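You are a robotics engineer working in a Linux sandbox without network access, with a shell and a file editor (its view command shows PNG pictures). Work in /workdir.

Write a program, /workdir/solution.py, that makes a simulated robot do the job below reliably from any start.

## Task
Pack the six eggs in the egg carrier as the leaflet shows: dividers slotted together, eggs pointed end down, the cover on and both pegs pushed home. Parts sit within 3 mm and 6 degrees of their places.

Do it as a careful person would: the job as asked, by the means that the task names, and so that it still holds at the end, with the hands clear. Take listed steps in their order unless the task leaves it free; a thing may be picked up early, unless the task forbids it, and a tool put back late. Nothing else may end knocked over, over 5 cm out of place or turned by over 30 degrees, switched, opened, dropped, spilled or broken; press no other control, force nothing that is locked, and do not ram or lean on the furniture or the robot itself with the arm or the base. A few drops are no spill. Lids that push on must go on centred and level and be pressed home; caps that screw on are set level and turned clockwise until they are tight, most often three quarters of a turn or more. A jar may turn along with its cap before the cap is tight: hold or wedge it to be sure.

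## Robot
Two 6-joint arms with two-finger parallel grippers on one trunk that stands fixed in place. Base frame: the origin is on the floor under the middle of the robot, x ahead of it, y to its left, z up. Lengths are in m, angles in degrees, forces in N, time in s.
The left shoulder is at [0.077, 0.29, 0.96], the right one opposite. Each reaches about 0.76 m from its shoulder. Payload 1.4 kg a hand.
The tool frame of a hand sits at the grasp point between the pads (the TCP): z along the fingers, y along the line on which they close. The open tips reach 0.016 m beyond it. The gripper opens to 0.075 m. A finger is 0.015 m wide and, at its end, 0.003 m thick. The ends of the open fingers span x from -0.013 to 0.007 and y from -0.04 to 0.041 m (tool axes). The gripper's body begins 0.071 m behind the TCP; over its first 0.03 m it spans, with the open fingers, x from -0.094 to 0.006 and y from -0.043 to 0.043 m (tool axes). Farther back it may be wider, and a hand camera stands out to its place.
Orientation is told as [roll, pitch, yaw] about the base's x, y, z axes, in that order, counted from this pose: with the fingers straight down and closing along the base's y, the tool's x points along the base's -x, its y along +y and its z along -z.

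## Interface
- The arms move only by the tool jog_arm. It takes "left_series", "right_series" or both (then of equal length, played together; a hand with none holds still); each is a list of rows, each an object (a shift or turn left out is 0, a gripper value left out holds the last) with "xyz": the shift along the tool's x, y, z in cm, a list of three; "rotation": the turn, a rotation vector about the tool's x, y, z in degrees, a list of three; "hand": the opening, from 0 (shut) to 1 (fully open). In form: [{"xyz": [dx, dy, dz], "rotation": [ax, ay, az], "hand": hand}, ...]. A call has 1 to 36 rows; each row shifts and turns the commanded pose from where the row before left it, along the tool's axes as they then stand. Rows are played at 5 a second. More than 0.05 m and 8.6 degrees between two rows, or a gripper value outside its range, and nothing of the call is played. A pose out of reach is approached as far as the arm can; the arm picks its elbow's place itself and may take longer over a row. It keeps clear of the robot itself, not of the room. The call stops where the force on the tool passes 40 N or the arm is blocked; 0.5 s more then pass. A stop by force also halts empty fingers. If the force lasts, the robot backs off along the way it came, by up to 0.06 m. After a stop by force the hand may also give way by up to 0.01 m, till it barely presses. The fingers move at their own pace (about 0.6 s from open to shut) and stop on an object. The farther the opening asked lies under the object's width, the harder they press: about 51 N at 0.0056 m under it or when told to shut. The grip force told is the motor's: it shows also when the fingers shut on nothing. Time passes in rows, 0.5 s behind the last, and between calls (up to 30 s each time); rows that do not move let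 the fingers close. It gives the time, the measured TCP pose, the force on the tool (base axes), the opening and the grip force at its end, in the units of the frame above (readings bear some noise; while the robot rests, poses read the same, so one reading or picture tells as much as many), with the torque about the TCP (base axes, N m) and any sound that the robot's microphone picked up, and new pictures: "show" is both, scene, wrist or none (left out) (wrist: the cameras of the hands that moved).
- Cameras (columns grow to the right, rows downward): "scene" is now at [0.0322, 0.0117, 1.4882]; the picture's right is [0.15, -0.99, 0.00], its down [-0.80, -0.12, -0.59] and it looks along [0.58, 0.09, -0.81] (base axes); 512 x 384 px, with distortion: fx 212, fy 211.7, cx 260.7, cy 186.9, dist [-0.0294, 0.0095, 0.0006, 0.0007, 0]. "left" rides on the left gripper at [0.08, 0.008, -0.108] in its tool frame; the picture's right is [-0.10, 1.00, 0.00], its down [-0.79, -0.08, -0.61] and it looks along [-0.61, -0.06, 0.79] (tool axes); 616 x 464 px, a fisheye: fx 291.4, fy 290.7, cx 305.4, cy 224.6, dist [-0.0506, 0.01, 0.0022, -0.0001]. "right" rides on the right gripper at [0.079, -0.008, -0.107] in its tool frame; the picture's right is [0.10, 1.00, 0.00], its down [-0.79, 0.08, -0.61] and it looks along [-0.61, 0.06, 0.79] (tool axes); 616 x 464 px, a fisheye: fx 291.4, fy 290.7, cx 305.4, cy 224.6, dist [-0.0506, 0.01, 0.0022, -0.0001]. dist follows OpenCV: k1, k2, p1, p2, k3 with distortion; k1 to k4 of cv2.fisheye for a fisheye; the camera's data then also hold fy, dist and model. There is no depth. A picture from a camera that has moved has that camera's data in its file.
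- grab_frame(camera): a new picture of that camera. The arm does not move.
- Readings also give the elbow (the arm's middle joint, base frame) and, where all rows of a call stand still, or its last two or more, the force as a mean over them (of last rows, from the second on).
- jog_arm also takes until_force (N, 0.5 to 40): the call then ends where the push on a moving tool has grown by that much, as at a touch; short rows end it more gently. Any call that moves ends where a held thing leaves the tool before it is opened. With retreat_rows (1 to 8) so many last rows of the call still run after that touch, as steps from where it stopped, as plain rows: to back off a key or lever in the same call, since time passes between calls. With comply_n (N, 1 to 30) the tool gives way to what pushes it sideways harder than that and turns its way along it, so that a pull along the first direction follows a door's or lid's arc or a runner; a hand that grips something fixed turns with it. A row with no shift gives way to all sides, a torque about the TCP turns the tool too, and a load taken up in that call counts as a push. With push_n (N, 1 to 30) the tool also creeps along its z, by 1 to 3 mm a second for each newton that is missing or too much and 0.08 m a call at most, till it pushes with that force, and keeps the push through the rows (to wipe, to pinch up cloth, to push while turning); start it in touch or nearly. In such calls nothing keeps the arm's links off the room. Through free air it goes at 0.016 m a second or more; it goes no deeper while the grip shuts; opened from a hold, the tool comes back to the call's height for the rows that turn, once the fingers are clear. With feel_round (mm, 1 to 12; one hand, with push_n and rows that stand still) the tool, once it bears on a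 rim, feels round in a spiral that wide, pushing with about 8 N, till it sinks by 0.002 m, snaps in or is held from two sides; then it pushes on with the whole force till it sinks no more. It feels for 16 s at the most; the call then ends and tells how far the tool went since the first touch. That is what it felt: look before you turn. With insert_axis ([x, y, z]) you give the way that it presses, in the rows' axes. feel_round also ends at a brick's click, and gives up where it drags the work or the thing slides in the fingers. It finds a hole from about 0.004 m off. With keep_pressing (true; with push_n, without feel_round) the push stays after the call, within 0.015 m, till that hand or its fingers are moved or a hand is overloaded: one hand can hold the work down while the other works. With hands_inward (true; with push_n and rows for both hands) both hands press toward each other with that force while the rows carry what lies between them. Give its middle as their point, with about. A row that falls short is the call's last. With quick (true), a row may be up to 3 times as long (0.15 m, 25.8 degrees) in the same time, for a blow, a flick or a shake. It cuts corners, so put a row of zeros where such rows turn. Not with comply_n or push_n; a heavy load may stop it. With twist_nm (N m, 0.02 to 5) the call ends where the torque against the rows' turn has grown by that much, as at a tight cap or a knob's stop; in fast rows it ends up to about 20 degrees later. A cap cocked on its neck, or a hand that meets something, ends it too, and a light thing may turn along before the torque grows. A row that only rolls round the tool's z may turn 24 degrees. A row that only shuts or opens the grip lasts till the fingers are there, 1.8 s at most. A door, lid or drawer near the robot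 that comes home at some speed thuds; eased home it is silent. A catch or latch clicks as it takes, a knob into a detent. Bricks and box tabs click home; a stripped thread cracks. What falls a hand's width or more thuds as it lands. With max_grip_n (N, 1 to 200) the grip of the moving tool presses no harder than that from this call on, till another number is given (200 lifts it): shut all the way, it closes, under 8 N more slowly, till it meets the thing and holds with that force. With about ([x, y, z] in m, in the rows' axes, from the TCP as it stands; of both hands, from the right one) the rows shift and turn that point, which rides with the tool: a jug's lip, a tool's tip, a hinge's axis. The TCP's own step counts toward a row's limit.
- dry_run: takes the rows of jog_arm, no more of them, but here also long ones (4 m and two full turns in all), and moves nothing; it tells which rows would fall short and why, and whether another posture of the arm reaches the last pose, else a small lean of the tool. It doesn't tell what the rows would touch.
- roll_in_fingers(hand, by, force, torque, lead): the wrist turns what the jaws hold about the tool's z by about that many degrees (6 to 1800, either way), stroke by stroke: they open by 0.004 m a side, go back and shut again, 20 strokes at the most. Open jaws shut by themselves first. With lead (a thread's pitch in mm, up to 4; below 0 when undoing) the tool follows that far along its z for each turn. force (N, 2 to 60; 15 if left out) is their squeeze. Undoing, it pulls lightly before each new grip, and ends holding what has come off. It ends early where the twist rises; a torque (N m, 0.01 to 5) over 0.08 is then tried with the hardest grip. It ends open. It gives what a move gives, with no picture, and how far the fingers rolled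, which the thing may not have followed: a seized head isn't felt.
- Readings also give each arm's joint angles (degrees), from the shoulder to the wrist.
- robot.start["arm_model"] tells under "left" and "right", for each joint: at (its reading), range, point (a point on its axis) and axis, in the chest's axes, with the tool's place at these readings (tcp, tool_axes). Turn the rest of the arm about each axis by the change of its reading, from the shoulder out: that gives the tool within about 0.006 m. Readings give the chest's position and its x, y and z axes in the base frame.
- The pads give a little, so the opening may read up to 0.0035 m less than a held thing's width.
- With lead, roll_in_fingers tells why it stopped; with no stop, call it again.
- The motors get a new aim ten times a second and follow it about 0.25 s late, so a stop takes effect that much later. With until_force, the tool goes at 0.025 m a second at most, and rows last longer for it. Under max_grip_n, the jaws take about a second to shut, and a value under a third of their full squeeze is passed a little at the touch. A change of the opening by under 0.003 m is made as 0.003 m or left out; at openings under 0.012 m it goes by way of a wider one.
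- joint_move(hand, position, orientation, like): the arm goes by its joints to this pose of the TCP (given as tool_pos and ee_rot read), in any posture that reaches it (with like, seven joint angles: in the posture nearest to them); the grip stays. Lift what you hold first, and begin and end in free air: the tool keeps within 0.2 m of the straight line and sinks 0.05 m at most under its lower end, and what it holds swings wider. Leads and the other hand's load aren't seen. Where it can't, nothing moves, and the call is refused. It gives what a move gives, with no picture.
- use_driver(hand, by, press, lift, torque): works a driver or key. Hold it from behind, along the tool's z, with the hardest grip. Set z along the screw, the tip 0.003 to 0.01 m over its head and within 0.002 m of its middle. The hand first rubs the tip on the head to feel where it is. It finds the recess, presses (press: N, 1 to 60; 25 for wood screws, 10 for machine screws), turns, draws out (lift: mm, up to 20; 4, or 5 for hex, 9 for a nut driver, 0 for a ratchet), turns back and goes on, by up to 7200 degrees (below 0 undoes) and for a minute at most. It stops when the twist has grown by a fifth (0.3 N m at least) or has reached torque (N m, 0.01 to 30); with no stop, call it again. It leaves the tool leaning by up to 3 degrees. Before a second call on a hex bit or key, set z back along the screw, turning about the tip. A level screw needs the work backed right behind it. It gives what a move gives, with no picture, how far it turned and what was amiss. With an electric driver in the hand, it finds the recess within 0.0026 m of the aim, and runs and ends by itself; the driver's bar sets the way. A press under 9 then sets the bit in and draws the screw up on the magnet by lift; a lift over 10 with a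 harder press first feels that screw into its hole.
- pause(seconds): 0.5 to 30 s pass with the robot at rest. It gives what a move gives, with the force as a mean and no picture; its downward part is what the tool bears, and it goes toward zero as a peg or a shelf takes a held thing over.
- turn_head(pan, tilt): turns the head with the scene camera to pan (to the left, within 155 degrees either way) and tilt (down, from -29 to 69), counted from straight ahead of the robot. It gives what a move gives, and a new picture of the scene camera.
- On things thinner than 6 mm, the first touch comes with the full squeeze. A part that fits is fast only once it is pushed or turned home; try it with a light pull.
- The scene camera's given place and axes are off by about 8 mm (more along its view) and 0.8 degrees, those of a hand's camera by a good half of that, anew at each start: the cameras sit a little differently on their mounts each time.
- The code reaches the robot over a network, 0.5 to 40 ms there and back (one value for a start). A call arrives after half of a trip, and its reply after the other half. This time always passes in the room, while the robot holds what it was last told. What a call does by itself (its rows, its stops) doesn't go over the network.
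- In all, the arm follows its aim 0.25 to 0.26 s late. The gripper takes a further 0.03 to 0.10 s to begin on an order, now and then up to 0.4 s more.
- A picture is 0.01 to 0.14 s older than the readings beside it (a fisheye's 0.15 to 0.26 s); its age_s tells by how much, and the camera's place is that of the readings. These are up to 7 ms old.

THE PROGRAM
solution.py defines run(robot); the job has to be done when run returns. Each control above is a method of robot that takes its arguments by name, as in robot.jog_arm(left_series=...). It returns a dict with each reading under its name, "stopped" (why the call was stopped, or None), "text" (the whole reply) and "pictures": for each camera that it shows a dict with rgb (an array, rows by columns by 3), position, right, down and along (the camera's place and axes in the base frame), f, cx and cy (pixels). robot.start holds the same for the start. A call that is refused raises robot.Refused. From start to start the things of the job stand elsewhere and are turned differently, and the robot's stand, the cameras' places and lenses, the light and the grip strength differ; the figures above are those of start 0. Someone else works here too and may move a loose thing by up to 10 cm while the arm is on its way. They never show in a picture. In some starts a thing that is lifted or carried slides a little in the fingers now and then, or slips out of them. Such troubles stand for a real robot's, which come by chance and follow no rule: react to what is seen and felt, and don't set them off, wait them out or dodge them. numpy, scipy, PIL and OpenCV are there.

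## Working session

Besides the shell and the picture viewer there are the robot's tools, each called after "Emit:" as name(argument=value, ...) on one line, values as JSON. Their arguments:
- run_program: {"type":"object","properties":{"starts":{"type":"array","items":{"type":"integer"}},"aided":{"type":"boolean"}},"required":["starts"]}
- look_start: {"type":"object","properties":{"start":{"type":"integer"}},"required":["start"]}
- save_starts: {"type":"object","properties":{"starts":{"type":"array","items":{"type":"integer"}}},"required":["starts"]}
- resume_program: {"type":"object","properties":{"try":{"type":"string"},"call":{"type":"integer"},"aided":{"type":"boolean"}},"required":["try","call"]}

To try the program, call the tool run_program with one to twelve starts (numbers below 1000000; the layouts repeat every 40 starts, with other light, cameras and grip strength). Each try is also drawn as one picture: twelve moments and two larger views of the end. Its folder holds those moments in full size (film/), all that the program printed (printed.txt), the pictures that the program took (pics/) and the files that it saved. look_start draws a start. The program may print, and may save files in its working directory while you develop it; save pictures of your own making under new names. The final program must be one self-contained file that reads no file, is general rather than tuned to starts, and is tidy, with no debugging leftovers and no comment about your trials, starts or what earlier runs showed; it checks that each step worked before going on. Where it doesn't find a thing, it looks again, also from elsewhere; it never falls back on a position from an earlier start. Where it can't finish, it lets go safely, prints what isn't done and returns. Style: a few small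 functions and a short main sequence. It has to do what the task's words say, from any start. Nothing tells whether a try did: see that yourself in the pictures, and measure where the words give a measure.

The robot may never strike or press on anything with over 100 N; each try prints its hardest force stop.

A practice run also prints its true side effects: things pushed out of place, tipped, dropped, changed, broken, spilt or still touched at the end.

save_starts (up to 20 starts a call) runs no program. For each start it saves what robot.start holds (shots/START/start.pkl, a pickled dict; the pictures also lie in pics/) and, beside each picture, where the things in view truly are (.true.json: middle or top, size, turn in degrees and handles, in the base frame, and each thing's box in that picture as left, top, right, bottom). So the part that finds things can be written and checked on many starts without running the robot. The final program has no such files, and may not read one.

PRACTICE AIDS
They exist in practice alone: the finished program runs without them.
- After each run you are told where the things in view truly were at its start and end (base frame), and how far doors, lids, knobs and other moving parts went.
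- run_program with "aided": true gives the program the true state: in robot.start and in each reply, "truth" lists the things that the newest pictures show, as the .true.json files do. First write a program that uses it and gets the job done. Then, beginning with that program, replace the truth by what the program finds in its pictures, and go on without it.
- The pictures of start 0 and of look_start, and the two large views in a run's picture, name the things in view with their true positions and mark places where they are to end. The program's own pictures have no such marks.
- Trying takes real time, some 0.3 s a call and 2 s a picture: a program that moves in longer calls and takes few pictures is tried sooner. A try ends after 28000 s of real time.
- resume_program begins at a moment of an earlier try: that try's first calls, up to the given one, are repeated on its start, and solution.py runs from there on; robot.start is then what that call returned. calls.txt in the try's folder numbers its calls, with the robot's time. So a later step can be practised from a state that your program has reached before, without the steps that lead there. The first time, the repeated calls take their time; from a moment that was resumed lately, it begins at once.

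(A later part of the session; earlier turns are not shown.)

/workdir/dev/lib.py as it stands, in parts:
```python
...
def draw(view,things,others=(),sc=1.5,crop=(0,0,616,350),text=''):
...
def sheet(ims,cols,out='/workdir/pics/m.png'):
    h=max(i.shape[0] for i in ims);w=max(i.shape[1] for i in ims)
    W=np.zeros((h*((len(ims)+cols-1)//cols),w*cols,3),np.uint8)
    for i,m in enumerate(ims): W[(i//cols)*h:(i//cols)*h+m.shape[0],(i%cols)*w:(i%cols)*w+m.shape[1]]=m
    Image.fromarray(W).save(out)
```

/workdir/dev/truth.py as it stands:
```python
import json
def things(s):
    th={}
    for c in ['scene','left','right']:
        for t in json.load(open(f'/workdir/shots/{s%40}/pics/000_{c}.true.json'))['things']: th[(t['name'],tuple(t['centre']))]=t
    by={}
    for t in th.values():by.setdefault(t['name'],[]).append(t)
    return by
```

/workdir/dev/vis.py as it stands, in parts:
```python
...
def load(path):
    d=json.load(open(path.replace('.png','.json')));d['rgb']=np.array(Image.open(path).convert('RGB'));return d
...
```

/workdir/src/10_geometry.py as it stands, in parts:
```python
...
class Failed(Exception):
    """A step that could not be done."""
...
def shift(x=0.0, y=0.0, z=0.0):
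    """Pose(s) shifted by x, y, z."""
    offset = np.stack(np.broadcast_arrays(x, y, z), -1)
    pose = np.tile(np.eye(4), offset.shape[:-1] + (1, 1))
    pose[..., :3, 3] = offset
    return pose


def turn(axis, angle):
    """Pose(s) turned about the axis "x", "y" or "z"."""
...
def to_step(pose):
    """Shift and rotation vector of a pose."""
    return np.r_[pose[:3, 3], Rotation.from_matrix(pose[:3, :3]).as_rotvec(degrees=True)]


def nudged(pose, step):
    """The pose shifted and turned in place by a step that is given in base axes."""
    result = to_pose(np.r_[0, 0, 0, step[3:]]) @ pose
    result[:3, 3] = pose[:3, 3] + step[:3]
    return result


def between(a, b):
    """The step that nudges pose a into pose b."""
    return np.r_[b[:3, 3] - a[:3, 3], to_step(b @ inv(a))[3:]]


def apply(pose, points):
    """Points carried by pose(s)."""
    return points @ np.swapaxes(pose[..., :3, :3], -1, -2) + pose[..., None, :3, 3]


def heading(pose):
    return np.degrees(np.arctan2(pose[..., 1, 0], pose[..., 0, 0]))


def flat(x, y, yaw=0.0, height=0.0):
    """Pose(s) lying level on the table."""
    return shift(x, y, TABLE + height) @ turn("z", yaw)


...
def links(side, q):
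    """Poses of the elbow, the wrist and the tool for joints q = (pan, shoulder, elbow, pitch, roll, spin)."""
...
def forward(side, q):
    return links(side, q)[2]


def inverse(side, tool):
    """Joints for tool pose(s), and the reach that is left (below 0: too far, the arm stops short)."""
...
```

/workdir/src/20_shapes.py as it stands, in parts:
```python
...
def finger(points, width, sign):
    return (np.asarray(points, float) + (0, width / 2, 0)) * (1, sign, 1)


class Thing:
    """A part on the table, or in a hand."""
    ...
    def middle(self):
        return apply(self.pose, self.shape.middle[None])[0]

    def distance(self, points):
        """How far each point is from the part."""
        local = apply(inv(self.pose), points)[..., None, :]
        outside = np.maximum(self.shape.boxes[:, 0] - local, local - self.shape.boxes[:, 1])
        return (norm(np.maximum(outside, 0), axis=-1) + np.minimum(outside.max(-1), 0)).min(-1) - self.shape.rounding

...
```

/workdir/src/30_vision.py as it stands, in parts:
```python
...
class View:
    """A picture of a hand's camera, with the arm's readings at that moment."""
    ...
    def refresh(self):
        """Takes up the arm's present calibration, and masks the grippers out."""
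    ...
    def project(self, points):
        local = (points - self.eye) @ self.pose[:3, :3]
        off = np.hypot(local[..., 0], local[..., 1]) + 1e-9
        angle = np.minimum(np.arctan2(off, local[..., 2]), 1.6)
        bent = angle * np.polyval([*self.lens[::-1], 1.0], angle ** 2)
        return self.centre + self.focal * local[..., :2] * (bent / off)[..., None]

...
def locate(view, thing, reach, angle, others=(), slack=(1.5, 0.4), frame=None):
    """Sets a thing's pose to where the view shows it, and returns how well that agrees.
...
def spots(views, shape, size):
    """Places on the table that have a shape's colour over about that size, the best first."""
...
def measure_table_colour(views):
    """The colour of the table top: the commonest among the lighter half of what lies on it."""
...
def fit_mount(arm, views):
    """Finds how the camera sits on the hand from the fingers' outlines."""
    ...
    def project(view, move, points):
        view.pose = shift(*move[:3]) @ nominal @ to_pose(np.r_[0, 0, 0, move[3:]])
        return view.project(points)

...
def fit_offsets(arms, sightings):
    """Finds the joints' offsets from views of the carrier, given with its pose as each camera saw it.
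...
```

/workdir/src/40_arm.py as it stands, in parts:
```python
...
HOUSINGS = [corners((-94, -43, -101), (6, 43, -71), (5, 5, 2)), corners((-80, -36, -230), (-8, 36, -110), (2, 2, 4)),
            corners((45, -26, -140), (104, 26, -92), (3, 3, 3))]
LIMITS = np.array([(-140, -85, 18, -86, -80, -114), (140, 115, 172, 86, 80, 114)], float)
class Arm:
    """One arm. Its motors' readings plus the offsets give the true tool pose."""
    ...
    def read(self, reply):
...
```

View /workdir/pics/m.png

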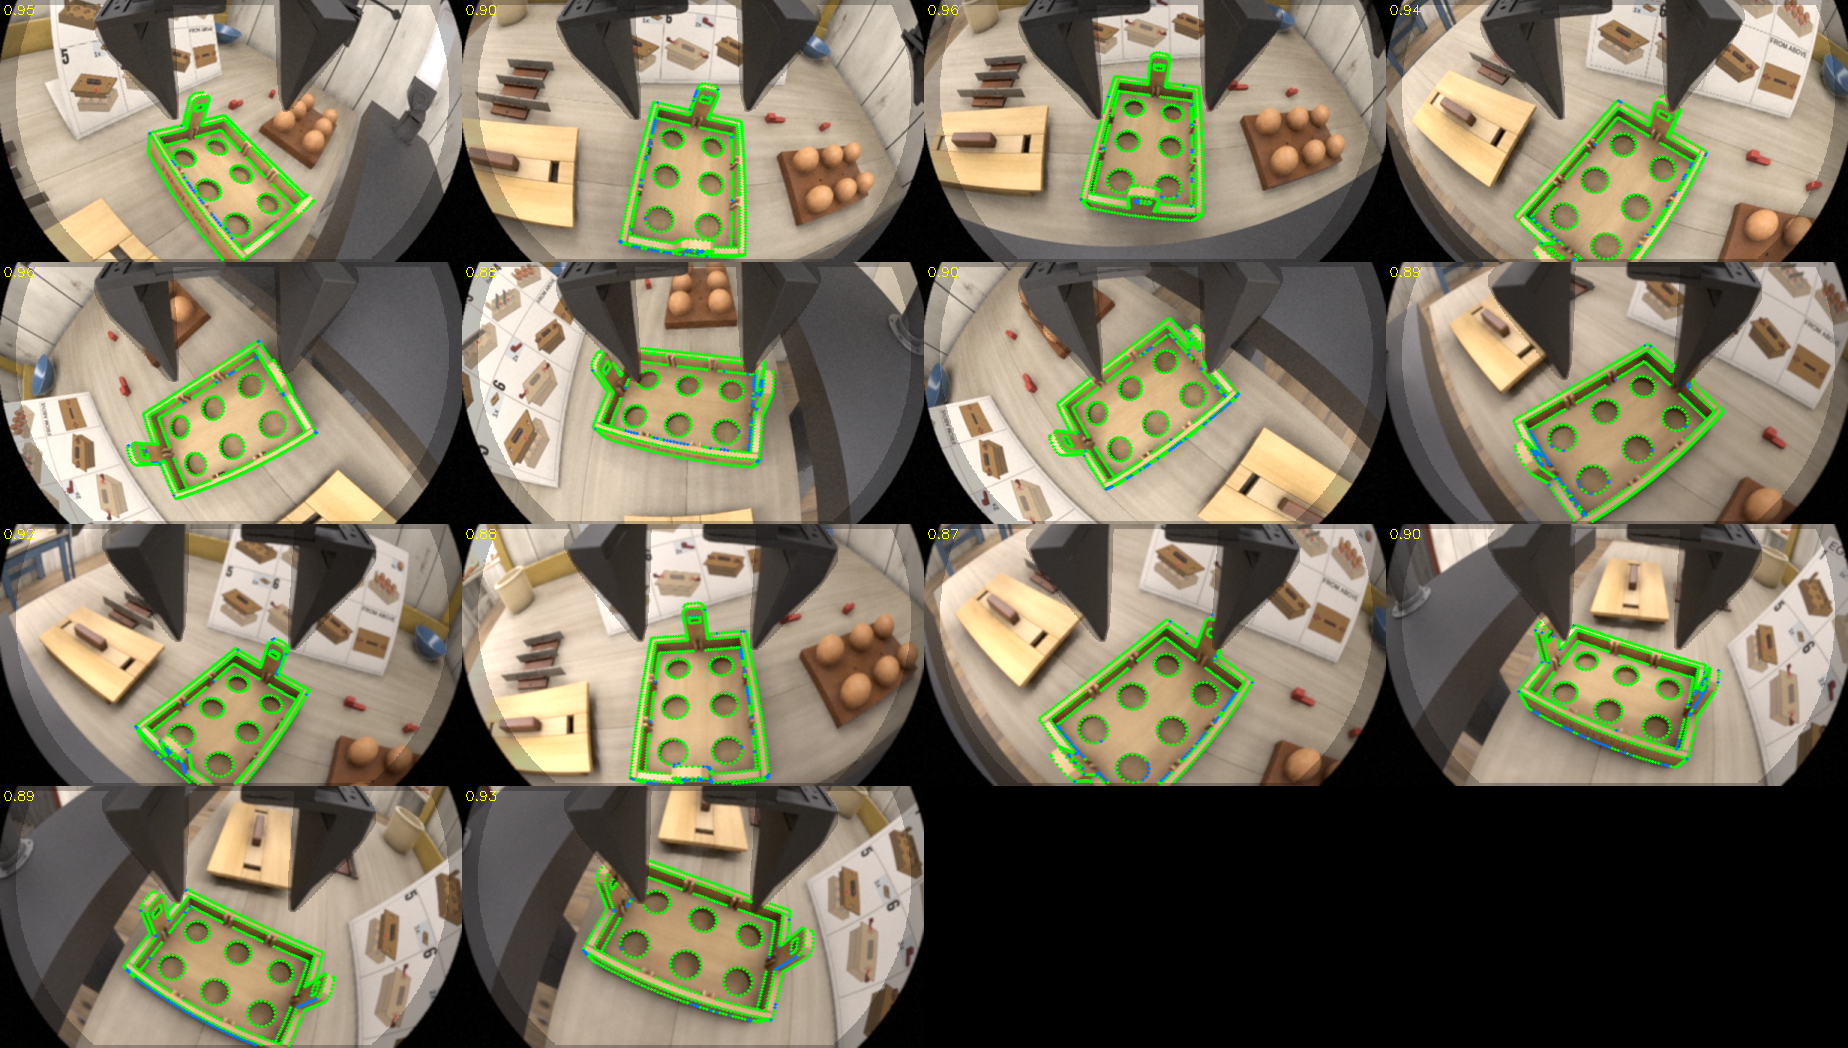

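```bash
cd /workdir; cat >> src/40_arm.py <<'E'

    def play(self, path, opening=None, **options):
        """Plays a list of true joint angles, one to a row; the opening is in mm."""
        rows = []
        for joints in path:
            aim = nudged(forward(self.side, np.clip(joints - self.offsets, *LIMITS)), self.lag)
            way = between(self.command, aim)
            count = int(max(norm(way[:3]) / 45, norm(way[3:]) / 8)) + 1
            for _ in range(count):
                step = to_step(inv(self.command) @ nudged(self.command, way / count))
                self.command = nudged(self.command, way / count)
                rows.append({"xyz": (step[:3] / 10).tolist(), "rotation": step[3:].tolist()})
        rows = rows or [{} for _ in range(5)]
        if opening is not None:
            rows[0]["hand"] = float(np.clip(opening / 75, 0, 1))
        for first in range(0, len(rows), 36):
            reply = self.robot.jog_arm(**{self.side + "_series": rows[first:first + 36]}, **options)
            self.read(reply)
            if reply["stopped"]:
                self.command, self.lag = forward(self.side, self.joints), np.zeros(6)
                raise Failed(f"the {self.side} arm was stopped: {reply['stopped']}")

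    def correct(self, goal, gain, most=14.0):
        """Adds the present error to the lead that the command keeps on the soft joints."""
        limit = np.array([most, most, most, 2.5, 2.5, 2.5])
        self.lag = np.clip(self.lag + gain * between(self.tool, goal), -limit, limit)

    def slide(self, goal, step=5.0, within=0.8, tries=6):
        """Moves the tool straight to the goal, correcting as it goes. Returns the distance that is left."""
        start = self.tool
        way = between(start, goal)
        count = int(max(norm(way[:3]), 2 * norm(way[3:])) / step) + 1
        for i in range(1, count + tries + 1):
            aim = nudged(start, way * min(i / count, 1))
            self.play([inverse(self.side, aim)[0]])
            error = between(self.tool, aim)
            if i >= count and (norm(error * (1, 1, 0.7, 1.5, 1.5, 1)) < within or i == count + tries):
                return norm(error[:3])
            self.correct(aim, 0.7)

    def open(self, opening):
        self.held = None
        self.play([], opening)

    def shut(self, force):
        self.play([], 0, max_grip_n=force)
        self.play([])

    def hold(self, thing):
        """Notes where a thing now sits in the hand."""
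        self.held, self.grip = thing, inv(self.tool) @ thing.pose

    def strain(self, tools):
        """What it costs to take up each tool pose; 1000 or more if it is out of reach."""
        joints, spare = inverse(self.side, tools)
        room = np.minimum(joints - self.offsets - LIMITS[0], LIMITS[1] - joints + self.offsets).min(-1)
        return 30 / np.maximum(spare - 3, 0.01) + 12 / np.maximum(room, 0.01)

    def spheres(self, tools):
        """Centres and radii of spheres that enclose the hand and the forearm."""
        elbow, wrist, _ = (link[..., None, :3, 3] for link in links(self.side, inverse(self.side, tools)[0]))
        forearm = elbow + (wrist - elbow) * np.array([0, 0.35, 0.7, 1])[:, None]
        hand = apply(tools, np.array([(-4, 0, 0), (-15, 25, -50), (-15, -25, -50), (-55, 0, -80), (-44, 0, -165),
                                      (75, 0, -115), (15, 0, -110)], float))
        return np.concatenate([hand, forearm], -2), np.array([32, 40, 40, 58, 55, 36, 35, 55, 50, 50, 55])
E
cat > src/50_cell.py <<'E'


# ---------------------------------------------------------------- looking and planning

def aimed(yaw, pitch, roll=0.0):
    """Tool orientation(s): fingers down, the camera behind them seen along the yaw, then pitched forward."""
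    return turn("z", yaw) @ turn("y", -np.asarray(pitch)) @ turn("x", roll) @ DOWN


def options(*ranges):
    """Every combination of the ranges' values, as one array for each range."""
    return np.array(list(product(*ranges)), float).T


def level(pose, height=0.0):
    """The pose set level at a height over the table, with its place and heading kept."""
    return flat(pose[0, 3], pose[1, 3], heading(pose), height)


class Cell:
    """The two arms and all that is known to stand on the table."""

    def __init__(self, robot):
        self.robot, self.things = robot, []
        self.left, self.right = Arm(robot, "left"), Arm(robot, "right")

    def other(self, arm):
        return self.right if arm is self.left else self.left

    def add(self, name, shape, pose):
        self.things.append(Thing(name, shape, pose))
        return self.things[-1]

    def look(self, arm):
        reply = self.robot.pause(seconds=0.5)
        self.left.read(reply)
        self.right.read(reply)
        return View(arm, self.robot.grab_frame(camera=arm.side)["pictures"][arm.side], self.other(arm))

    def gap(self, arm, tools, width, ignore=(), load=False):
        """The clearance of the hand (and of its load) at each tool pose, up to 40 mm."""
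        parts = [finger(FINGER, width, 1), finger(FINGER, width, -1), *HOUSINGS]
        if load and arm.held:
            parts.append(apply(arm.grip, arm.held.shape.points[::len(arm.held.shape.points) // 60]))
        points = apply(tools, np.concatenate(parts))
        gaps = np.minimum(points[..., 2] - TABLE, 40)
        for thing in self.things:
            if thing is not arm.held and thing not in ignore:
                near = norm(points - thing.middle, axis=-1) < thing.shape.radius + 70
                gaps[near] = np.minimum(gaps[near], thing.distance(points[near]))
        mine, radii = arm.spheres(tools)
        theirs = self.other(arm).spheres(self.other(arm).tool)[0]
        apart = norm(mine[..., None, :] - theirs, axis=-1) - radii[:, None] - radii
        trunk = np.maximum(mine[..., :7, 0] - 70, np.abs(mine[..., :7, 1]) - 400) - radii[:7]
        return np.minimum(gaps.min(-1), np.minimum(apart.min((-1, -2)), trunk.min(-1)))

    def cost(self, arm, tools, width, ignore=(), rise=0.0):
        """How awkward and how cramped each tool pose is, along with the pose that much higher."""
        costs = np.zeros(len(tools))
        for poses in [tools, shift(z=rise) @ tools][:2 if rise else 1]:
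            costs += arm.strain(poses)
            able = costs < 1000
            if able.any():
                costs[able] += 12 / np.maximum(self.gap(arm, poses[able], width, ignore) - 0.5, 0.01)
        return costs

    def travel(self, arm, goal, opening=None):
        """Takes the tool to the goal by the lowest way that is clear."""
        start, best = arm.tool, None
        width = max(arm.width, opening or 0)
        for height in (0, 120, 160, 200, 250):
            ends = [[shift(z=up) @ pose for up in np.linspace(0, max(TABLE + height - pose[2, 3], 0), 4)]
                    for pose in (start, goal)]
            nodes = np.clip(inverse(arm.side, np.array(ends[0] + ends[1][::-1]))[0] - arm.offsets, *LIMITS)
            path = evenly(arm.side, nodes + arm.offsets, 26 if arm.held else 36)
            tools = forward(arm.side, path)
            gaps = self.gap(arm, tools, width, load=True)
            away = np.minimum(*(norm(tools[:, :2, 3] - pose[:2, 3], axis=1) for pose in (start, goal)))
            margin = (gaps - np.minimum(0.5 * away + min(gaps[0], gaps[-1], 20) - 2, 25)).min()
            if best is None or margin > best[0]:
                best = margin, path
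            if margin >= 0:
                break
        if best[0] < -20:
            raise Failed(f"no clear way for the {arm.side} arm")
        arm.play(list(best[1][1:]), opening)

    def park(self, arm):
        self.travel(arm, flat(260, 420 if arm is self.left else -320, 0, 250) @ aimed(0, 10))

    def watch(self, arm, target, azimuth=None, elevation=65, distance=270, opening=None):
        """Aims a hand's camera at a point, from as near the wished direction and distance as it can."""
        azimuth = bearing(arm, target) if azimuth is None else azimuth
        yaw, up, far = options(azimuth + np.arange(-90, 91, 15), range(25, 91, 8), distance + np.arange(-30, 121, 30))
        tools = shift(*target) @ aimed(yaw, 90 - up) @ shift(z=-far) @ turn("y", 15.0) @ shift(*-arm.mount[:3, 3])
        costs = self.cost(arm, tools, 75) + 300 / np.maximum(self.gap(arm, tools, 75) - 15, 0.01)
        costs += ((yaw - azimuth) / 25) ** 2 + ((up - elevation) / 12) ** 2 + ((far - distance) / 50) ** 2
        if costs.min() >= 1000:
            raise Failed(f"the {arm.side} camera cannot be aimed there")
        self.travel(arm, tools[costs.argmin()], opening)


def bearing(arm, point):
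    x, y = np.asarray(point)[:2] - SHOULDER[arm.side][:2]
    return np.degrees(np.arctan2(y, x))


def evenly(side, nodes, step):
    """Joint angles along the nodes, in rows of at most about that step that start and end gently."""
    fine = np.concatenate([np.linspace(a, b, 12, endpoint=False) for a, b in zip(nodes, nodes[1:])] + [nodes[-1:]])
    tools = forward(side, fine)
    ways = np.array([between(a, b) for a, b in zip(tools, tools[1:])])
    length = np.r_[0, np.cumsum(np.maximum(norm(ways[:, :3], axis=1) / step, norm(ways[:, 3:], axis=1) / 6.5) + 1e-9)]
    ticks = np.linspace(0, 1, int(1.25 * length[-1]) + 3)
    eased = length[-1] * (ticks - 0.1 * np.sin(2 * np.pi * ticks))
    return np.stack([np.interp(eased, length, column) for column in fine.T], 1)
E
cat > src/60_survey.py <<'E'


# ---------------------------------------------------------------- finding the parts

# Where the cameras go to see the whole table: x, y, height, yaw and pitch of the tool, and the opening.
LOOKOUTS = {
    "left": [(290, 420, 260, 0, 12, 75), (370, 400, 250, 0, 30, 20), (400, 160, 260, -10, 32, 45),
             (290, 130, 260, -10, 12, 20)],
    "right": [(280, -130, 260, 0, 10, 75), (400, -110, 260, 5, 34, 20), (400, -310, 250, 0, 34, 45),
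              (290, -320, 260, 0, 12, 20)],
}


def scan(cell, arm, turned=0.0):
    """Pictures of an arm's half of the table."""
    cell.park(cell.other(arm))
    views = []
    for x, y, height, yaw, pitch, opening in LOOKOUTS[arm.side]:
        cell.travel(arm, flat(x, y, 0, height) @ aimed(yaw + turned, pitch), opening)
        views.append(cell.look(arm))
    return views


def sightings(views, thing, others, reach, slack, count=2):
    """The thing's pose and its agreement in each of the views that see most of it, the best first."""
    def share(view):
        points = apply(thing.pose, thing.shape.points)
        return view.at(view.free, view.project(points)).mean() ** 3 / norm(thing.middle - view.eye)

    found, guess = [], thing.pose
    for view in sorted(views, key=share, reverse=True)[:count]:
        thing.pose = guess
        found.append((locate(view, thing, reach, 180, others, slack), thing.pose, view))
    thing.pose = guess
    return sorted(found, key=lambda option: -option[0])


def discover(views, name, shape, count, others=(), slack=(2.5, 0.7), least=0.55):
    """Up to so many things of a shape that the views show, and that are not among the others."""
    found = []
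    size = min(1.2 * shape.radius, 130)
    for x, y in spots(views, shape, size)[:count + 5]:
        thing = Thing(name, shape, flat(x, y))
        if any(other.shape is not TRAY and other.distance(thing.middle[None])[0] < 3 for other in others):
            continue
        seen = sightings(views, thing, others, 0.45 * size, slack)
        thing.pose = seen[0][1]
        if seen[0][0] > least:
            found.append((seen[0][0], thing))
        if sum(score > 0.8 for score, _ in found) >= count:
            break
    chosen = []
    for _, thing in sorted(found, key=lambda option: -option[0]):
        if all(other.distance(thing.middle[None])[0] > 3 for other in chosen):
            chosen.append(thing)
    return chosen[:count]


def calibrate(cell, carrier, views):
    """Finds both arms' joint offsets from pictures of the carrier."""
    seen, arms = [], [cell.left, cell.right]
    for arm in arms:
        cell.park(cell.other(arm))
        for azimuth, elevation in ((-65, 80), (0, 50), (65, 80), (30, 55), (0, 85)):
            cell.watch(arm, carrier.middle, bearing(arm, carrier.middle) + azimuth, elevation, 250, 20)
            views = views + [cell.look(arm)]
    for view in views:
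        trial = Thing(carrier.name, CARRIER, carrier.pose)
        if view.at(view.free, view.project(apply(trial.pose, CARRIER.points))).mean() < 0.6:
            continue
        locate(view, trial, 45, 12, slack=(10, 3))
        if locate(view, trial, 5, 2, slack=(5, 2)) > 0.7:
            seen.append((view, inv(view.pose) @ trial.pose))
    if min(sum(view.arm is arm for view, _ in seen) for arm in arms) < 3:
        return False
    carrier.pose, misfits = fit_offsets(arms, seen)
    return np.percentile(misfits, 80) < 5
E
cat > dev/rec.py <<'E'
"""Recording / replaying robot for development."""
import pickle,os,glob,json,numpy as np
from PIL import Image
class Recorder:
    def __init__(s,robot):
        s.robot=robot;s.start=robot.start;s.Refused=robot.Refused;s.log=[]
    def __getattr__(s,name):
        def call(**kw):
            r=getattr(s.robot,name)(**kw)
            d={k:v for k,v in r.items() if k not in('pictures','text')}
            d['pictures']={c:{k:v for k,v in p.items() if k!='rgb'} for c,p in (r.get('pictures') or {}).items()}
            s.log.append((name,kw,d));return r
        return call
    def save(s):
        st={k:v for k,v in s.start.items() if k!='pictures'}
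        pickle.dump((st,s.log),open('rec.pkl','wb'))
class Ended(BaseException):pass
class Replay:
    class Refused(Exception):pass
    def __init__(s,folder):
        s.folder=folder;s.start,s.log=pickle.load(open(folder+'/rec.pkl','rb'));s.n=0
        s.files=sorted(f for f in glob.glob(folder+'/pics/*.png') if not os.path.basename(f).startswith('000'))
        s.files.sort(key=lambda f:int(os.path.basename(f).split('_')[0]));s.k=0
    def __getattr__(s,name):
        def call(**kw):
            if s.n>=len(s.log):raise Ended('log ended')
            n,k,d=s.log[s.n]
            if n!=name or set(k)!=set(kw):raise Ended(f'diverged at {s.n}: {n} {list(k)} vs {name} {list(kw)}')
            s.n+=1;d=dict(d);d['pictures']={c:dict(p) for c,p in d['pictures'].items()}
            for c,p in d['pictures'].items():
                p['rgb']=np.array(Image.open(s.files[s.k]).convert('RGB'));s.k+=1
            return d
        return call
E
cat > dev/col_survey.py <<'E'
from lib import *
from rec import *
def main(robot):
    cell=Cell(robot)
    L=scan(cell,cell.left);R=scan(cell,cell.right)
    for a,V in((cell.left,L),(cell.right,R)):
        a.white=measure_table_colour(V);m=a.mount;fit_mount(a,V);print(a.white,between(m,a.mount))
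        for v in V:v.refresh()
    t=time.time();c=discover(L+R,'carrier',CARRIER,1,slack=(10,3))[0];print(between(flat(0,0),c.pose),time.time()-t)
    cell.things.append(c)
    print(calibrate(cell,c,L+R),between(flat(0,0),c.pose),cell.left.offsets,cell.right.offsets)
    for v in L+R:v.refresh()
    return cell,L,R
E
cat > solution.py <<'E'
import sys;sys.path.insert(0,'/workdir/dev')
def run(robot):
    import col_survey,rec
    r=rec.Recorder(robot)
    try:col_survey.main(r)
    finally:r.save()
E
```

```text
(no output)
```

Emit:
run_program(starts=[0,14,16,34,38,21])

```text
start 0: the program ran to its end; ended at 83 s after 58 calls; force stops 0; side effects: none; picture: runs/008_start0/film.png
truly, at the start (base frame, m): egg carrier middle [0.507, 0.103, 0.791], turned 50.0 degrees; long divider middle [0.56, 0.39, 0.76], turned -90.0 degrees; short divider middle [0.61, 0.39, 0.76], turned -90.0 degrees; short divider middle [0.66, 0.39, 0.76], turned -90.0 degrees; brown egg middle [0.397, -0.125, 0.774], turned -90.0 degrees; brown egg middle [0.472, -0.125, 0.774], turned -90.0 degrees; brown egg middle [0.397, -0.2, 0.774], turned -90.0 degrees; brown egg middle [0.472, -0.2, 0.774], turned -90.0 degrees; brown egg middle [0.397, -0.275, 0.774], turned -90.0 degrees; brown egg middle [0.472, -0.275, 0.774], turned -90.0 degrees; carrier cover middle [0.416, 0.412, 0.768], turned -94.0 degrees; locking peg middle [0.74, -0.022, 0.75], turned -47.0 degrees; locking peg middle [0.579, -0.261, 0.75], turned -110.0 degrees
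truly, at the end (base frame, m): egg carrier middle [0.507, 0.103, 0.791], turned 50.0 degrees; long divider middle [0.56, 0.39, 0.76], turned -90.0 degrees; short divider middle [0.61, 0.39, 0.76], turned -90.0 degrees; short divider middle [0.66, 0.39, 0.76], turned -90.0 degrees; brown egg middle [0.397, -0.125, 0.774], turned -90.0 degrees; brown egg middle [0.472, -0.125, 0.774], turned -90.0 degrees; brown egg middle [0.397, -0.2, 0.774], turned -90.0 degrees; brown egg middle [0.472, -0.2, 0.774], turned -90.0 degrees; brown egg middle [0.397, -0.275, 0.774], turned -90.0 degrees; brown egg middle [0.472, -0.275, 0.774], turned -90.0 degrees; carrier cover middle [0.416, 0.412, 0.768], turned -94.0 degrees; locking peg middle [0.74, -0.022, 0.75], turned -47.0 degrees; locking peg middle [0.579, -0.261, 0.75], turned -110.0 degrees; leaflet middle [0.895, 0.059, 0.873], turned -90.0 degrees
[193.39 178.02 141.96] [ 1.26  0.19 -1.12  0.21  0.27 -0.17]
[187.88 174.22 145.23] [ 7.7  -0.57 -7.05 -0.03 -0.17 -0.07]
[520.21 107.     2.83   3.1   -0.08  46.11] 2.533745050430298
True [508.29 108.13   0.     0.     0.    50.96] [ 0.6   0.5  -1.21  1.97  0.47  0.5 ] [ 0.76  0.85 -1.73  0.37 -0.5   5.08]

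start 14: the program ran to its end; ended at 83 s after 58 calls; force stops 0; side effects: none; picture: runs/008_start14/film.png
truly, at the start (base frame, m): egg carrier middle [0.404, 0.103, 0.791], turned 177.0 degrees; long divider middle [0.41, 0.44, 0.76], turned -90.0 degrees; short divider middle [0.46, 0.44, 0.76], turned -90.0 degrees; short divider middle [0.51, 0.44, 0.76], turned -90.0 degrees; brown egg middle [0.247, -0.075, 0.774], turned -90.0 degrees; brown egg middle [0.322, -0.075, 0.774], turned -90.0 degrees; brown egg middle [0.247, -0.15, 0.774], turned -90.0 degrees; brown egg middle [0.322, -0.15, 0.774], turned -90.0 degrees; brown egg middle [0.247, -0.225, 0.774], turned -90.0 degrees; brown egg middle [0.322, -0.225, 0.774], turned -90.0 degrees; carrier cover middle [0.289, 0.506, 0.768], turned -101.0 degrees; locking peg middle [0.434, -0.12, 0.75], turned 68.0 degrees; locking peg middle [0.442, -0.296, 0.75], turned -154.0 degrees
truly, at the end (base frame, m): egg carrier middle [0.404, 0.103, 0.791], turned 177.0 degrees; long divider middle [0.41, 0.44, 0.76], turned -90.0 degrees; short divider middle [0.46, 0.44, 0.76], turned -90.0 degrees; short divider middle [0.51, 0.44, 0.76], turned -90.0 degrees; brown egg middle [0.247, -0.075, 0.774], turned -90.0 degrees; brown egg middle [0.322, -0.075, 0.774], turned -90.0 degrees; brown egg middle [0.247, -0.15, 0.774], turned -90.0 degrees; brown egg middle [0.322, -0.15, 0.774], turned -90.0 degrees; brown egg middle [0.247, -0.225, 0.774], turned -90.0 degrees; brown egg middle [0.322, -0.225, 0.774], turned -90.0 degrees; carrier cover middle [0.289, 0.506, 0.768], turned -101.0 degrees; locking peg middle [0.434, -0.12, 0.75], turned 68.0 degrees; locking peg middle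 [0.442, -0.296, 0.75], turned -154.0 degrees; leaflet middle [0.718, -0.007, 0.873], turned -80.0 degrees
[194.08 162.89 124.58] [ 0.52 -4.32 -1.13  0.3   0.15  0.28]
[230.5  207.09 163.79] [-1.8   1.48  5.05  0.06  0.3  -0.26]
[404.78 104.57  -1.35   0.75   1.2   -3.54] 5.122551441192627
True [404.58 109.08   0.     0.     0.    -2.48] [ 0.2   0.29 -0.87  1.65  2.01 -1.2 ] [ 0.84  1.28 -1.78  0.33 -1.    0.59]

start 16: the program ran to its end; ended at 77 s after 58 calls; force stops 0; side effects: none; picture: runs/008_start16/film.png
truly, at the start (base frame, m): egg carrier middle [0.485, 0.181, 0.791], turned 35.0 degrees; long divider middle [0.46, 0.49, 0.76], turned -90.0 degrees; short divider middle [0.51, 0.49, 0.76], turned -90.0 degrees; short divider middle [0.56, 0.49, 0.76], turned -90.0 degrees; brown egg middle [0.297, -0.025, 0.774], turned -90.0 degrees; brown egg middle [0.372, -0.025, 0.774], turned -90.0 degrees; brown egg middle [0.297, -0.1, 0.774], turned -90.0 degrees; brown egg middle [0.372, -0.1, 0.774], turned -90.0 degrees; brown egg middle [0.297, -0.175, 0.774], turned -90.0 degrees; brown egg middle [0.372, -0.175, 0.774], turned -90.0 degrees; carrier cover middle [0.328, 0.497, 0.768], turned 100.0 degrees; locking peg middle [0.472, -0.008, 0.75], turned -97.0 degrees; locking peg middle [0.546, -0.077, 0.75], turned -72.0 degrees
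truly, at the end (base frame, m): egg carrier middle [0.485, 0.181, 0.791], turned 35.0 degrees; long divider middle [0.46, 0.49, 0.76], turned -90.0 degrees; short divider middle [0.51, 0.49, 0.76], turned -90.0 degrees; short divider middle [0.56, 0.49, 0.76], turned -90.0 degrees; brown egg middle [0.297, -0.025, 0.774], turned -90.0 degrees; brown egg middle [0.372, -0.025, 0.774], turned -90.0 degrees; brown egg middle [0.297, -0.1, 0.774], turned -90.0 degrees; brown egg middle [0.372, -0.1, 0.774], turned -90.0 degrees; brown egg middle [0.297, -0.175, 0.774], turned -90.0 degrees; brown egg middle [0.372, -0.175, 0.774], turned -90.0 degrees; carrier cover middle [0.328, 0.497, 0.768], turned 100.0 degrees; locking peg middle [0.472, -0.008, 0.75], turned -97.0 degrees; locking peg middle [0.546, -0.077, 0.75], turned -72.0 degrees; leaflet middle [0.759, 0.192, 0.873], turned -87.0 degrees
[142.02 127.52  98.56] [-3.09 -1.5   1.58 -0.43  0.16 -0.16]
[143.03 129.46 102.09] [-4.09 -0.87  7.36  0.11 -0.26  0.14]
[481.1  196.05   5.28   1.44  -0.71  36.58] 3.8088696002960205
True [493.97 174.32   0.     0.     0.    34.51] [-0.4   0.35 -1.14 -0.92 -0.49  1.18] [-1.21  1.17 -1.78  2.21 -0.52 -0.35]

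start 34: the program crashed; ended at 39 s after 27 calls; force stops 0; side effects: none; picture: runs/008_start34/film.png
truly, at the start (base frame, m): egg carrier middle [0.446, -0.043, 0.791], turned -118.0 degrees; long divider middle [0.51, 0.29, 0.76], turned -90.0 degrees; short divider middle [0.56, 0.29, 0.76], turned -90.0 degrees; short divider middle [0.61, 0.29, 0.76], turned -90.0 degrees; brown egg middle [0.347, -0.225, 0.774], turned -90.0 degrees; brown egg middle [0.422, -0.225, 0.774], turned -90.0 degrees; brown egg middle [0.347, -0.3, 0.774], turned -90.0 degrees; brown egg middle [0.422, -0.3, 0.774], turned -90.0 degrees; brown egg middle [0.456, -0.451, 0.768], turned 71.0 degrees; brown egg middle [0.474, -0.376, 0.768], turned -178.0 degrees; carrier cover middle [0.374, 0.283, 0.768], turned -82.0 degrees; locking peg middle [0.603, -0.249, 0.75], turned -160.0 degrees; locking peg middle [0.557, -0.398, 0.75], turned -34.0 degrees
truly, at the end (base frame, m): egg carrier middle [0.446, -0.043, 0.791], turned -118.0 degrees; long divider middle [0.51, 0.29, 0.76], turned -90.0 degrees; short divider middle [0.56, 0.29, 0.76], turned -90.0 degrees; short divider middle [0.61, 0.29, 0.76], turned -90.0 degrees; brown egg middle [0.347, -0.225, 0.774], turned -90.0 degrees; brown egg middle [0.422, -0.225, 0.774], turned -90.0 degrees; brown egg middle [0.347, -0.3, 0.774], turned -90.0 degrees; brown egg middle [0.422, -0.3, 0.774], turned -90.0 degrees; brown egg middle [0.456, -0.451, 0.768], turned 71.0 degrees; brown egg middle [0.474, -0.376, 0.768], turned -178.0 degrees; carrier cover middle [0.374, 0.283, 0.768], turned -82.0 degrees; locking peg middle [0.603, -0.249, 0.75], turned -160.0 degrees; locking peg middle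 [0.557, -0.398, 0.75], turned -34.0 degrees
[154.05 123.73  85.1 ] [ 5.93 -2.93 -0.21 -0.13  0.25 -0.1 ]
[153.95 127.56  90.79] [ 4.5  -1.54 -2.25  0.13  0.11  0.32]
[ 794.95 -229.25    0.54    1.06    0.79   88.28] 8.6434965133667
Traceback (most recent call last):
  File "solution.py", line 5, in run
    try:col_survey.main(r)
        ~~~~~~~~~~~~~~~^^^
  File "/workdir/dev/col_survey.py", line 11, in main
    print(calibrate(cell,c,L+R),between(flat(0,0),c.pose),cell.left.offsets,cell.right.offsets)
          ~~~~~~~~~^^^^^^^^^^^^
  File "<string>", line 834, in calibrate
  File "<string>", line 752, in watch
lib.Failed: the left camera cannot be aimed there

start 38: the program ran to its end; ended at 85 s after 58 calls; force stops 0; side effects: none; picture: runs/008_start38/film.png
truly, at the start (base frame, m): egg carrier middle [0.51, 0.234, 0.791], turned -138.0 degrees; long divider middle [0.46, 0.49, 0.76], turned -90.0 degrees; short divider middle [0.51, 0.49, 0.76], turned -90.0 degrees; short divider middle [0.56, 0.49, 0.76], turned -90.0 degrees; brown egg middle [0.298, -0.025, 0.774], turned -90.0 degrees; brown egg middle [0.489, 0.05, 0.768], turned -159.0 degrees; brown egg middle [0.298, -0.1, 0.774], turned -90.0 degrees; brown egg middle [0.373, -0.1, 0.774], turned -90.0 degrees; brown egg middle [0.297, -0.175, 0.774], turned -90.0 degrees; brown egg middle [0.372, -0.175, 0.774], turned -90.0 degrees; carrier cover middle [0.325, 0.528, 0.768], turned -79.0 degrees; locking peg middle [0.599, 0.007, 0.75], turned -72.0 degrees; locking peg middle [0.478, -0.171, 0.75], turned 16.0 degrees
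truly, at the end (base frame, m): egg carrier middle [0.51, 0.234, 0.791], turned -138.0 degrees; long divider middle [0.46, 0.49, 0.76], turned -90.0 degrees; short divider middle [0.51, 0.49, 0.76], turned -90.0 degrees; short divider middle [0.56, 0.49, 0.76], turned -90.0 degrees; brown egg middle [0.298, -0.025, 0.774], turned -90.0 degrees; brown egg middle [0.489, 0.05, 0.768], turned -159.0 degrees; brown egg middle [0.298, -0.1, 0.774], turned -90.0 degrees; brown egg middle [0.373, -0.1, 0.774], turned -90.0 degrees; brown egg middle [0.297, -0.175, 0.774], turned -90.0 degrees; brown egg middle [0.372, -0.175, 0.774], turned -90.0 degrees; carrier cover middle [0.325, 0.528, 0.768], turned -79.0 degrees; locking peg middle [0.599, 0.007, 0.75], turned -72.0 degrees; locking peg middle [0.478, -0.171, 0.75], turned 16.0 degrees; leaflet middle [0.782, 0.24, 0.873], turned -85.0 degrees
[172.88 155.53 125.34] [-1.78 -5.09  2.55  0.24 -0.38 -0.02]
[153.94 135.97 109.06] [-3.99  5.68 -1.07 -0.39  0.16 -0.22]
[535.13 243.97   5.85  -1.35  -3.83  41.38] 12.184655666351318
False [535.13 243.97   5.85  -1.35  -3.83  41.38] [0. 0. 0. 0. 0. 0.] [0. 0. 0. 0. 0. 0.]

start 21: the program crashed; ended at 30 s after 26 calls; force stops 0; side effects: none; picture: runs/008_start21/film.png
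truly, at the start (base frame, m): egg carrier middle [0.572, 0.038, 0.791], turned -174.0 degrees; long divider middle [0.56, 0.34, 0.76], turned -90.0 degrees; short divider middle [0.61, 0.34, 0.76], turned -90.0 degrees; short divider middle [0.66, 0.34, 0.76], turned -90.0 degrees; brown egg middle [0.397, -0.175, 0.774], turned -90.0 degrees; brown egg middle [0.653, -0.141, 0.768], turned -11.0 degrees; brown egg middle [0.397, -0.25, 0.774], turned -90.0 degrees; brown egg middle [0.472, -0.25, 0.774], turned -90.0 degrees; brown egg middle [0.405, -0.391, 0.768], turned -156.0 degrees; brown egg middle [0.472, -0.325, 0.774], turned -90.0 degrees; carrier cover middle [0.451, 0.295, 0.768], turned -90.0 degrees; locking peg middle [0.539, -0.123, 0.75], turned 90.0 degrees; locking peg middle [0.551, -0.293, 0.75], turned -147.0 degrees
truly, at the end (base frame, m): egg carrier middle [0.572, 0.038, 0.791], turned -174.0 degrees; long divider middle [0.56, 0.34, 0.76], turned -90.0 degrees; short divider middle [0.61, 0.34, 0.76], turned -90.0 degrees; short divider middle [0.66, 0.34, 0.76], turned -90.0 degrees; brown egg middle [0.397, -0.175, 0.774], turned -90.0 degrees; brown egg middle [0.653, -0.141, 0.768], turned -11.0 degrees; brown egg middle [0.397, -0.25, 0.774], turned -90.0 degrees; brown egg middle [0.472, -0.25, 0.774], turned -90.0 degrees; brown egg middle [0.405, -0.391, 0.768], turned -156.0 degrees; brown egg middle [0.472, -0.325, 0.774], turned -90.0 degrees; carrier cover middle [0.451, 0.295, 0.768], turned -90.0 degrees; locking peg middle [0.539, -0.123, 0.75], turned 90.0 degrees; locking peg middle [0.551, -0.293, 0.75], turned -147.0 degrees
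[159.36 140.96 106.06] [-2.4  -0.07 -6.02 -0.46  0.15 -0.7 ]
[149.85 131.73 102.02] [ 2.06 -0.28  1.1   0.06  0.1  -0.15]
Traceback (most recent call last):
  File "solution.py", line 5, in run
    try:col_survey.main(r)
        ~~~~~~~~~~~~~~~^^^
  File "/workdir/dev/col_survey.py", line 9, in main
    t=time.time();c=discover(L+R,'carrier',CARRIER,1,slack=(10,3))[0];print(between(flat(0,0),c.pose),time.time()-t)
                    ~~~~~~~~~~~~~~~~~~~~~~~~~~~~~~~~~~~~~~~~~~~~~~^^^
IndexError: list index out of range
```

```bash
ls /workdir/runs
```

```text
002_start1
004_start14
005_start22
006_start27
007_start2
008_start0
008_start14
008_start16
008_start21
008_start34
008_start38
```

```bash
cd /workdir/dev; cat >> lib.py <<'E'
from rec import *
from truth import things as truth
def views_of(folder):
    """All views of a recorded run, without re-running the program."""
    r=Replay(folder);cell=Cell(r);V=[]
    while r.n<len(r.log):
        n,k,d=r.log[r.n];d=getattr(r,n)(**k)
        if 'left_width' in d:cell.left.read(d);cell.right.read(d)
        for c,p in d['pictures'].items():
            a=getattr(cell,c);V.append(View(a,p,cell.other(a)));V[-1].n=r.n
    return cell,V
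def prep(folder):
    cell,V=views_of(folder)
    for a,W in((cell.left,V[:4]),(cell.right,V[4:8])):a.white=measure_table_colour(W);fit_mount(a,W)
    for v in V:v.refresh()
    return cell,V
E
cat > t3.py <<'E'
from lib import *
ims=[]
for s in(34,21,38):
    cell,V=prep(f'/workdir/runs/008_start{s}');t=truth(s)['egg carrier'][0];C=flat(*np.array(t['centre'][:2])*1000,t['yaw'])
    print(s,C[:2,3],spots(V[:8],CARRIER,130)[:8].tolist())
    for v in (V[2],V[3],V[4],V[5]) if s!=38 else V[8::3]:
        c=Thing('c',CARRIER,C);a=locate(v,c,58,180,slack=(10,3));b=locate(v,c,5,2,slack=(5,2));print(round(a,2),round(b,2),between(C,c.pose))
        ims.append(draw(v,[c],sc=.75,text='%d %.2f'%(s,b)))
sheet(ims,4)
E
python3 t3.py
```

```text
34 [446. -43.] [[392.0, -89.0], [407.0, 244.0], [797.0, -269.0], [797.0, 40.0]]
0.93 0.93 [ 0.91 -7.07  5.    0.11 -2.91 -4.16]
0.68 0.95 [ -4.8  -24.91   9.77  -1.63  -2.25  -4.45]
0.94 0.94 [-9.51 19.76  1.25  2.82  1.    0.89]
0.95 0.95 [-3.68 11.41  1.87  2.    0.54  1.29]
21 [572.  38.] [[509.0, 61.0], [431.0, 238.0]]
0.43 0.5 [-37.99  27.21 -14.75   2.19  -0.55   3.69]
0.48 0.62 [-21.94  33.6  -22.25   3.86   2.28   2.68]
0.94 0.94 [ 8.58 21.3  19.78  3.98 -2.02 -0.74]
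0.57 0.9 [10.74 20.08 20.95  3.66 -2.12 -0.63]
38 [510. 234.] [[488.0, 211.0], [314.0, 493.0], [797.0, 649.0], [797.0, 400.0], [698.0, 73.0]]
0.95 0.95 [ 13.66 -10.5    1.53  -1.05  -4.81   0.68]
0.56 0.56 [17.53 -6.82  0.62  0.5  -3.27  1.24]
0.69 0.91 [  3.83 -11.43  -7.27  -1.97   0.73   0.92]
0.49 0.47 [ -5.94 -22.23   2.01  -2.46   0.49   2.01]
```

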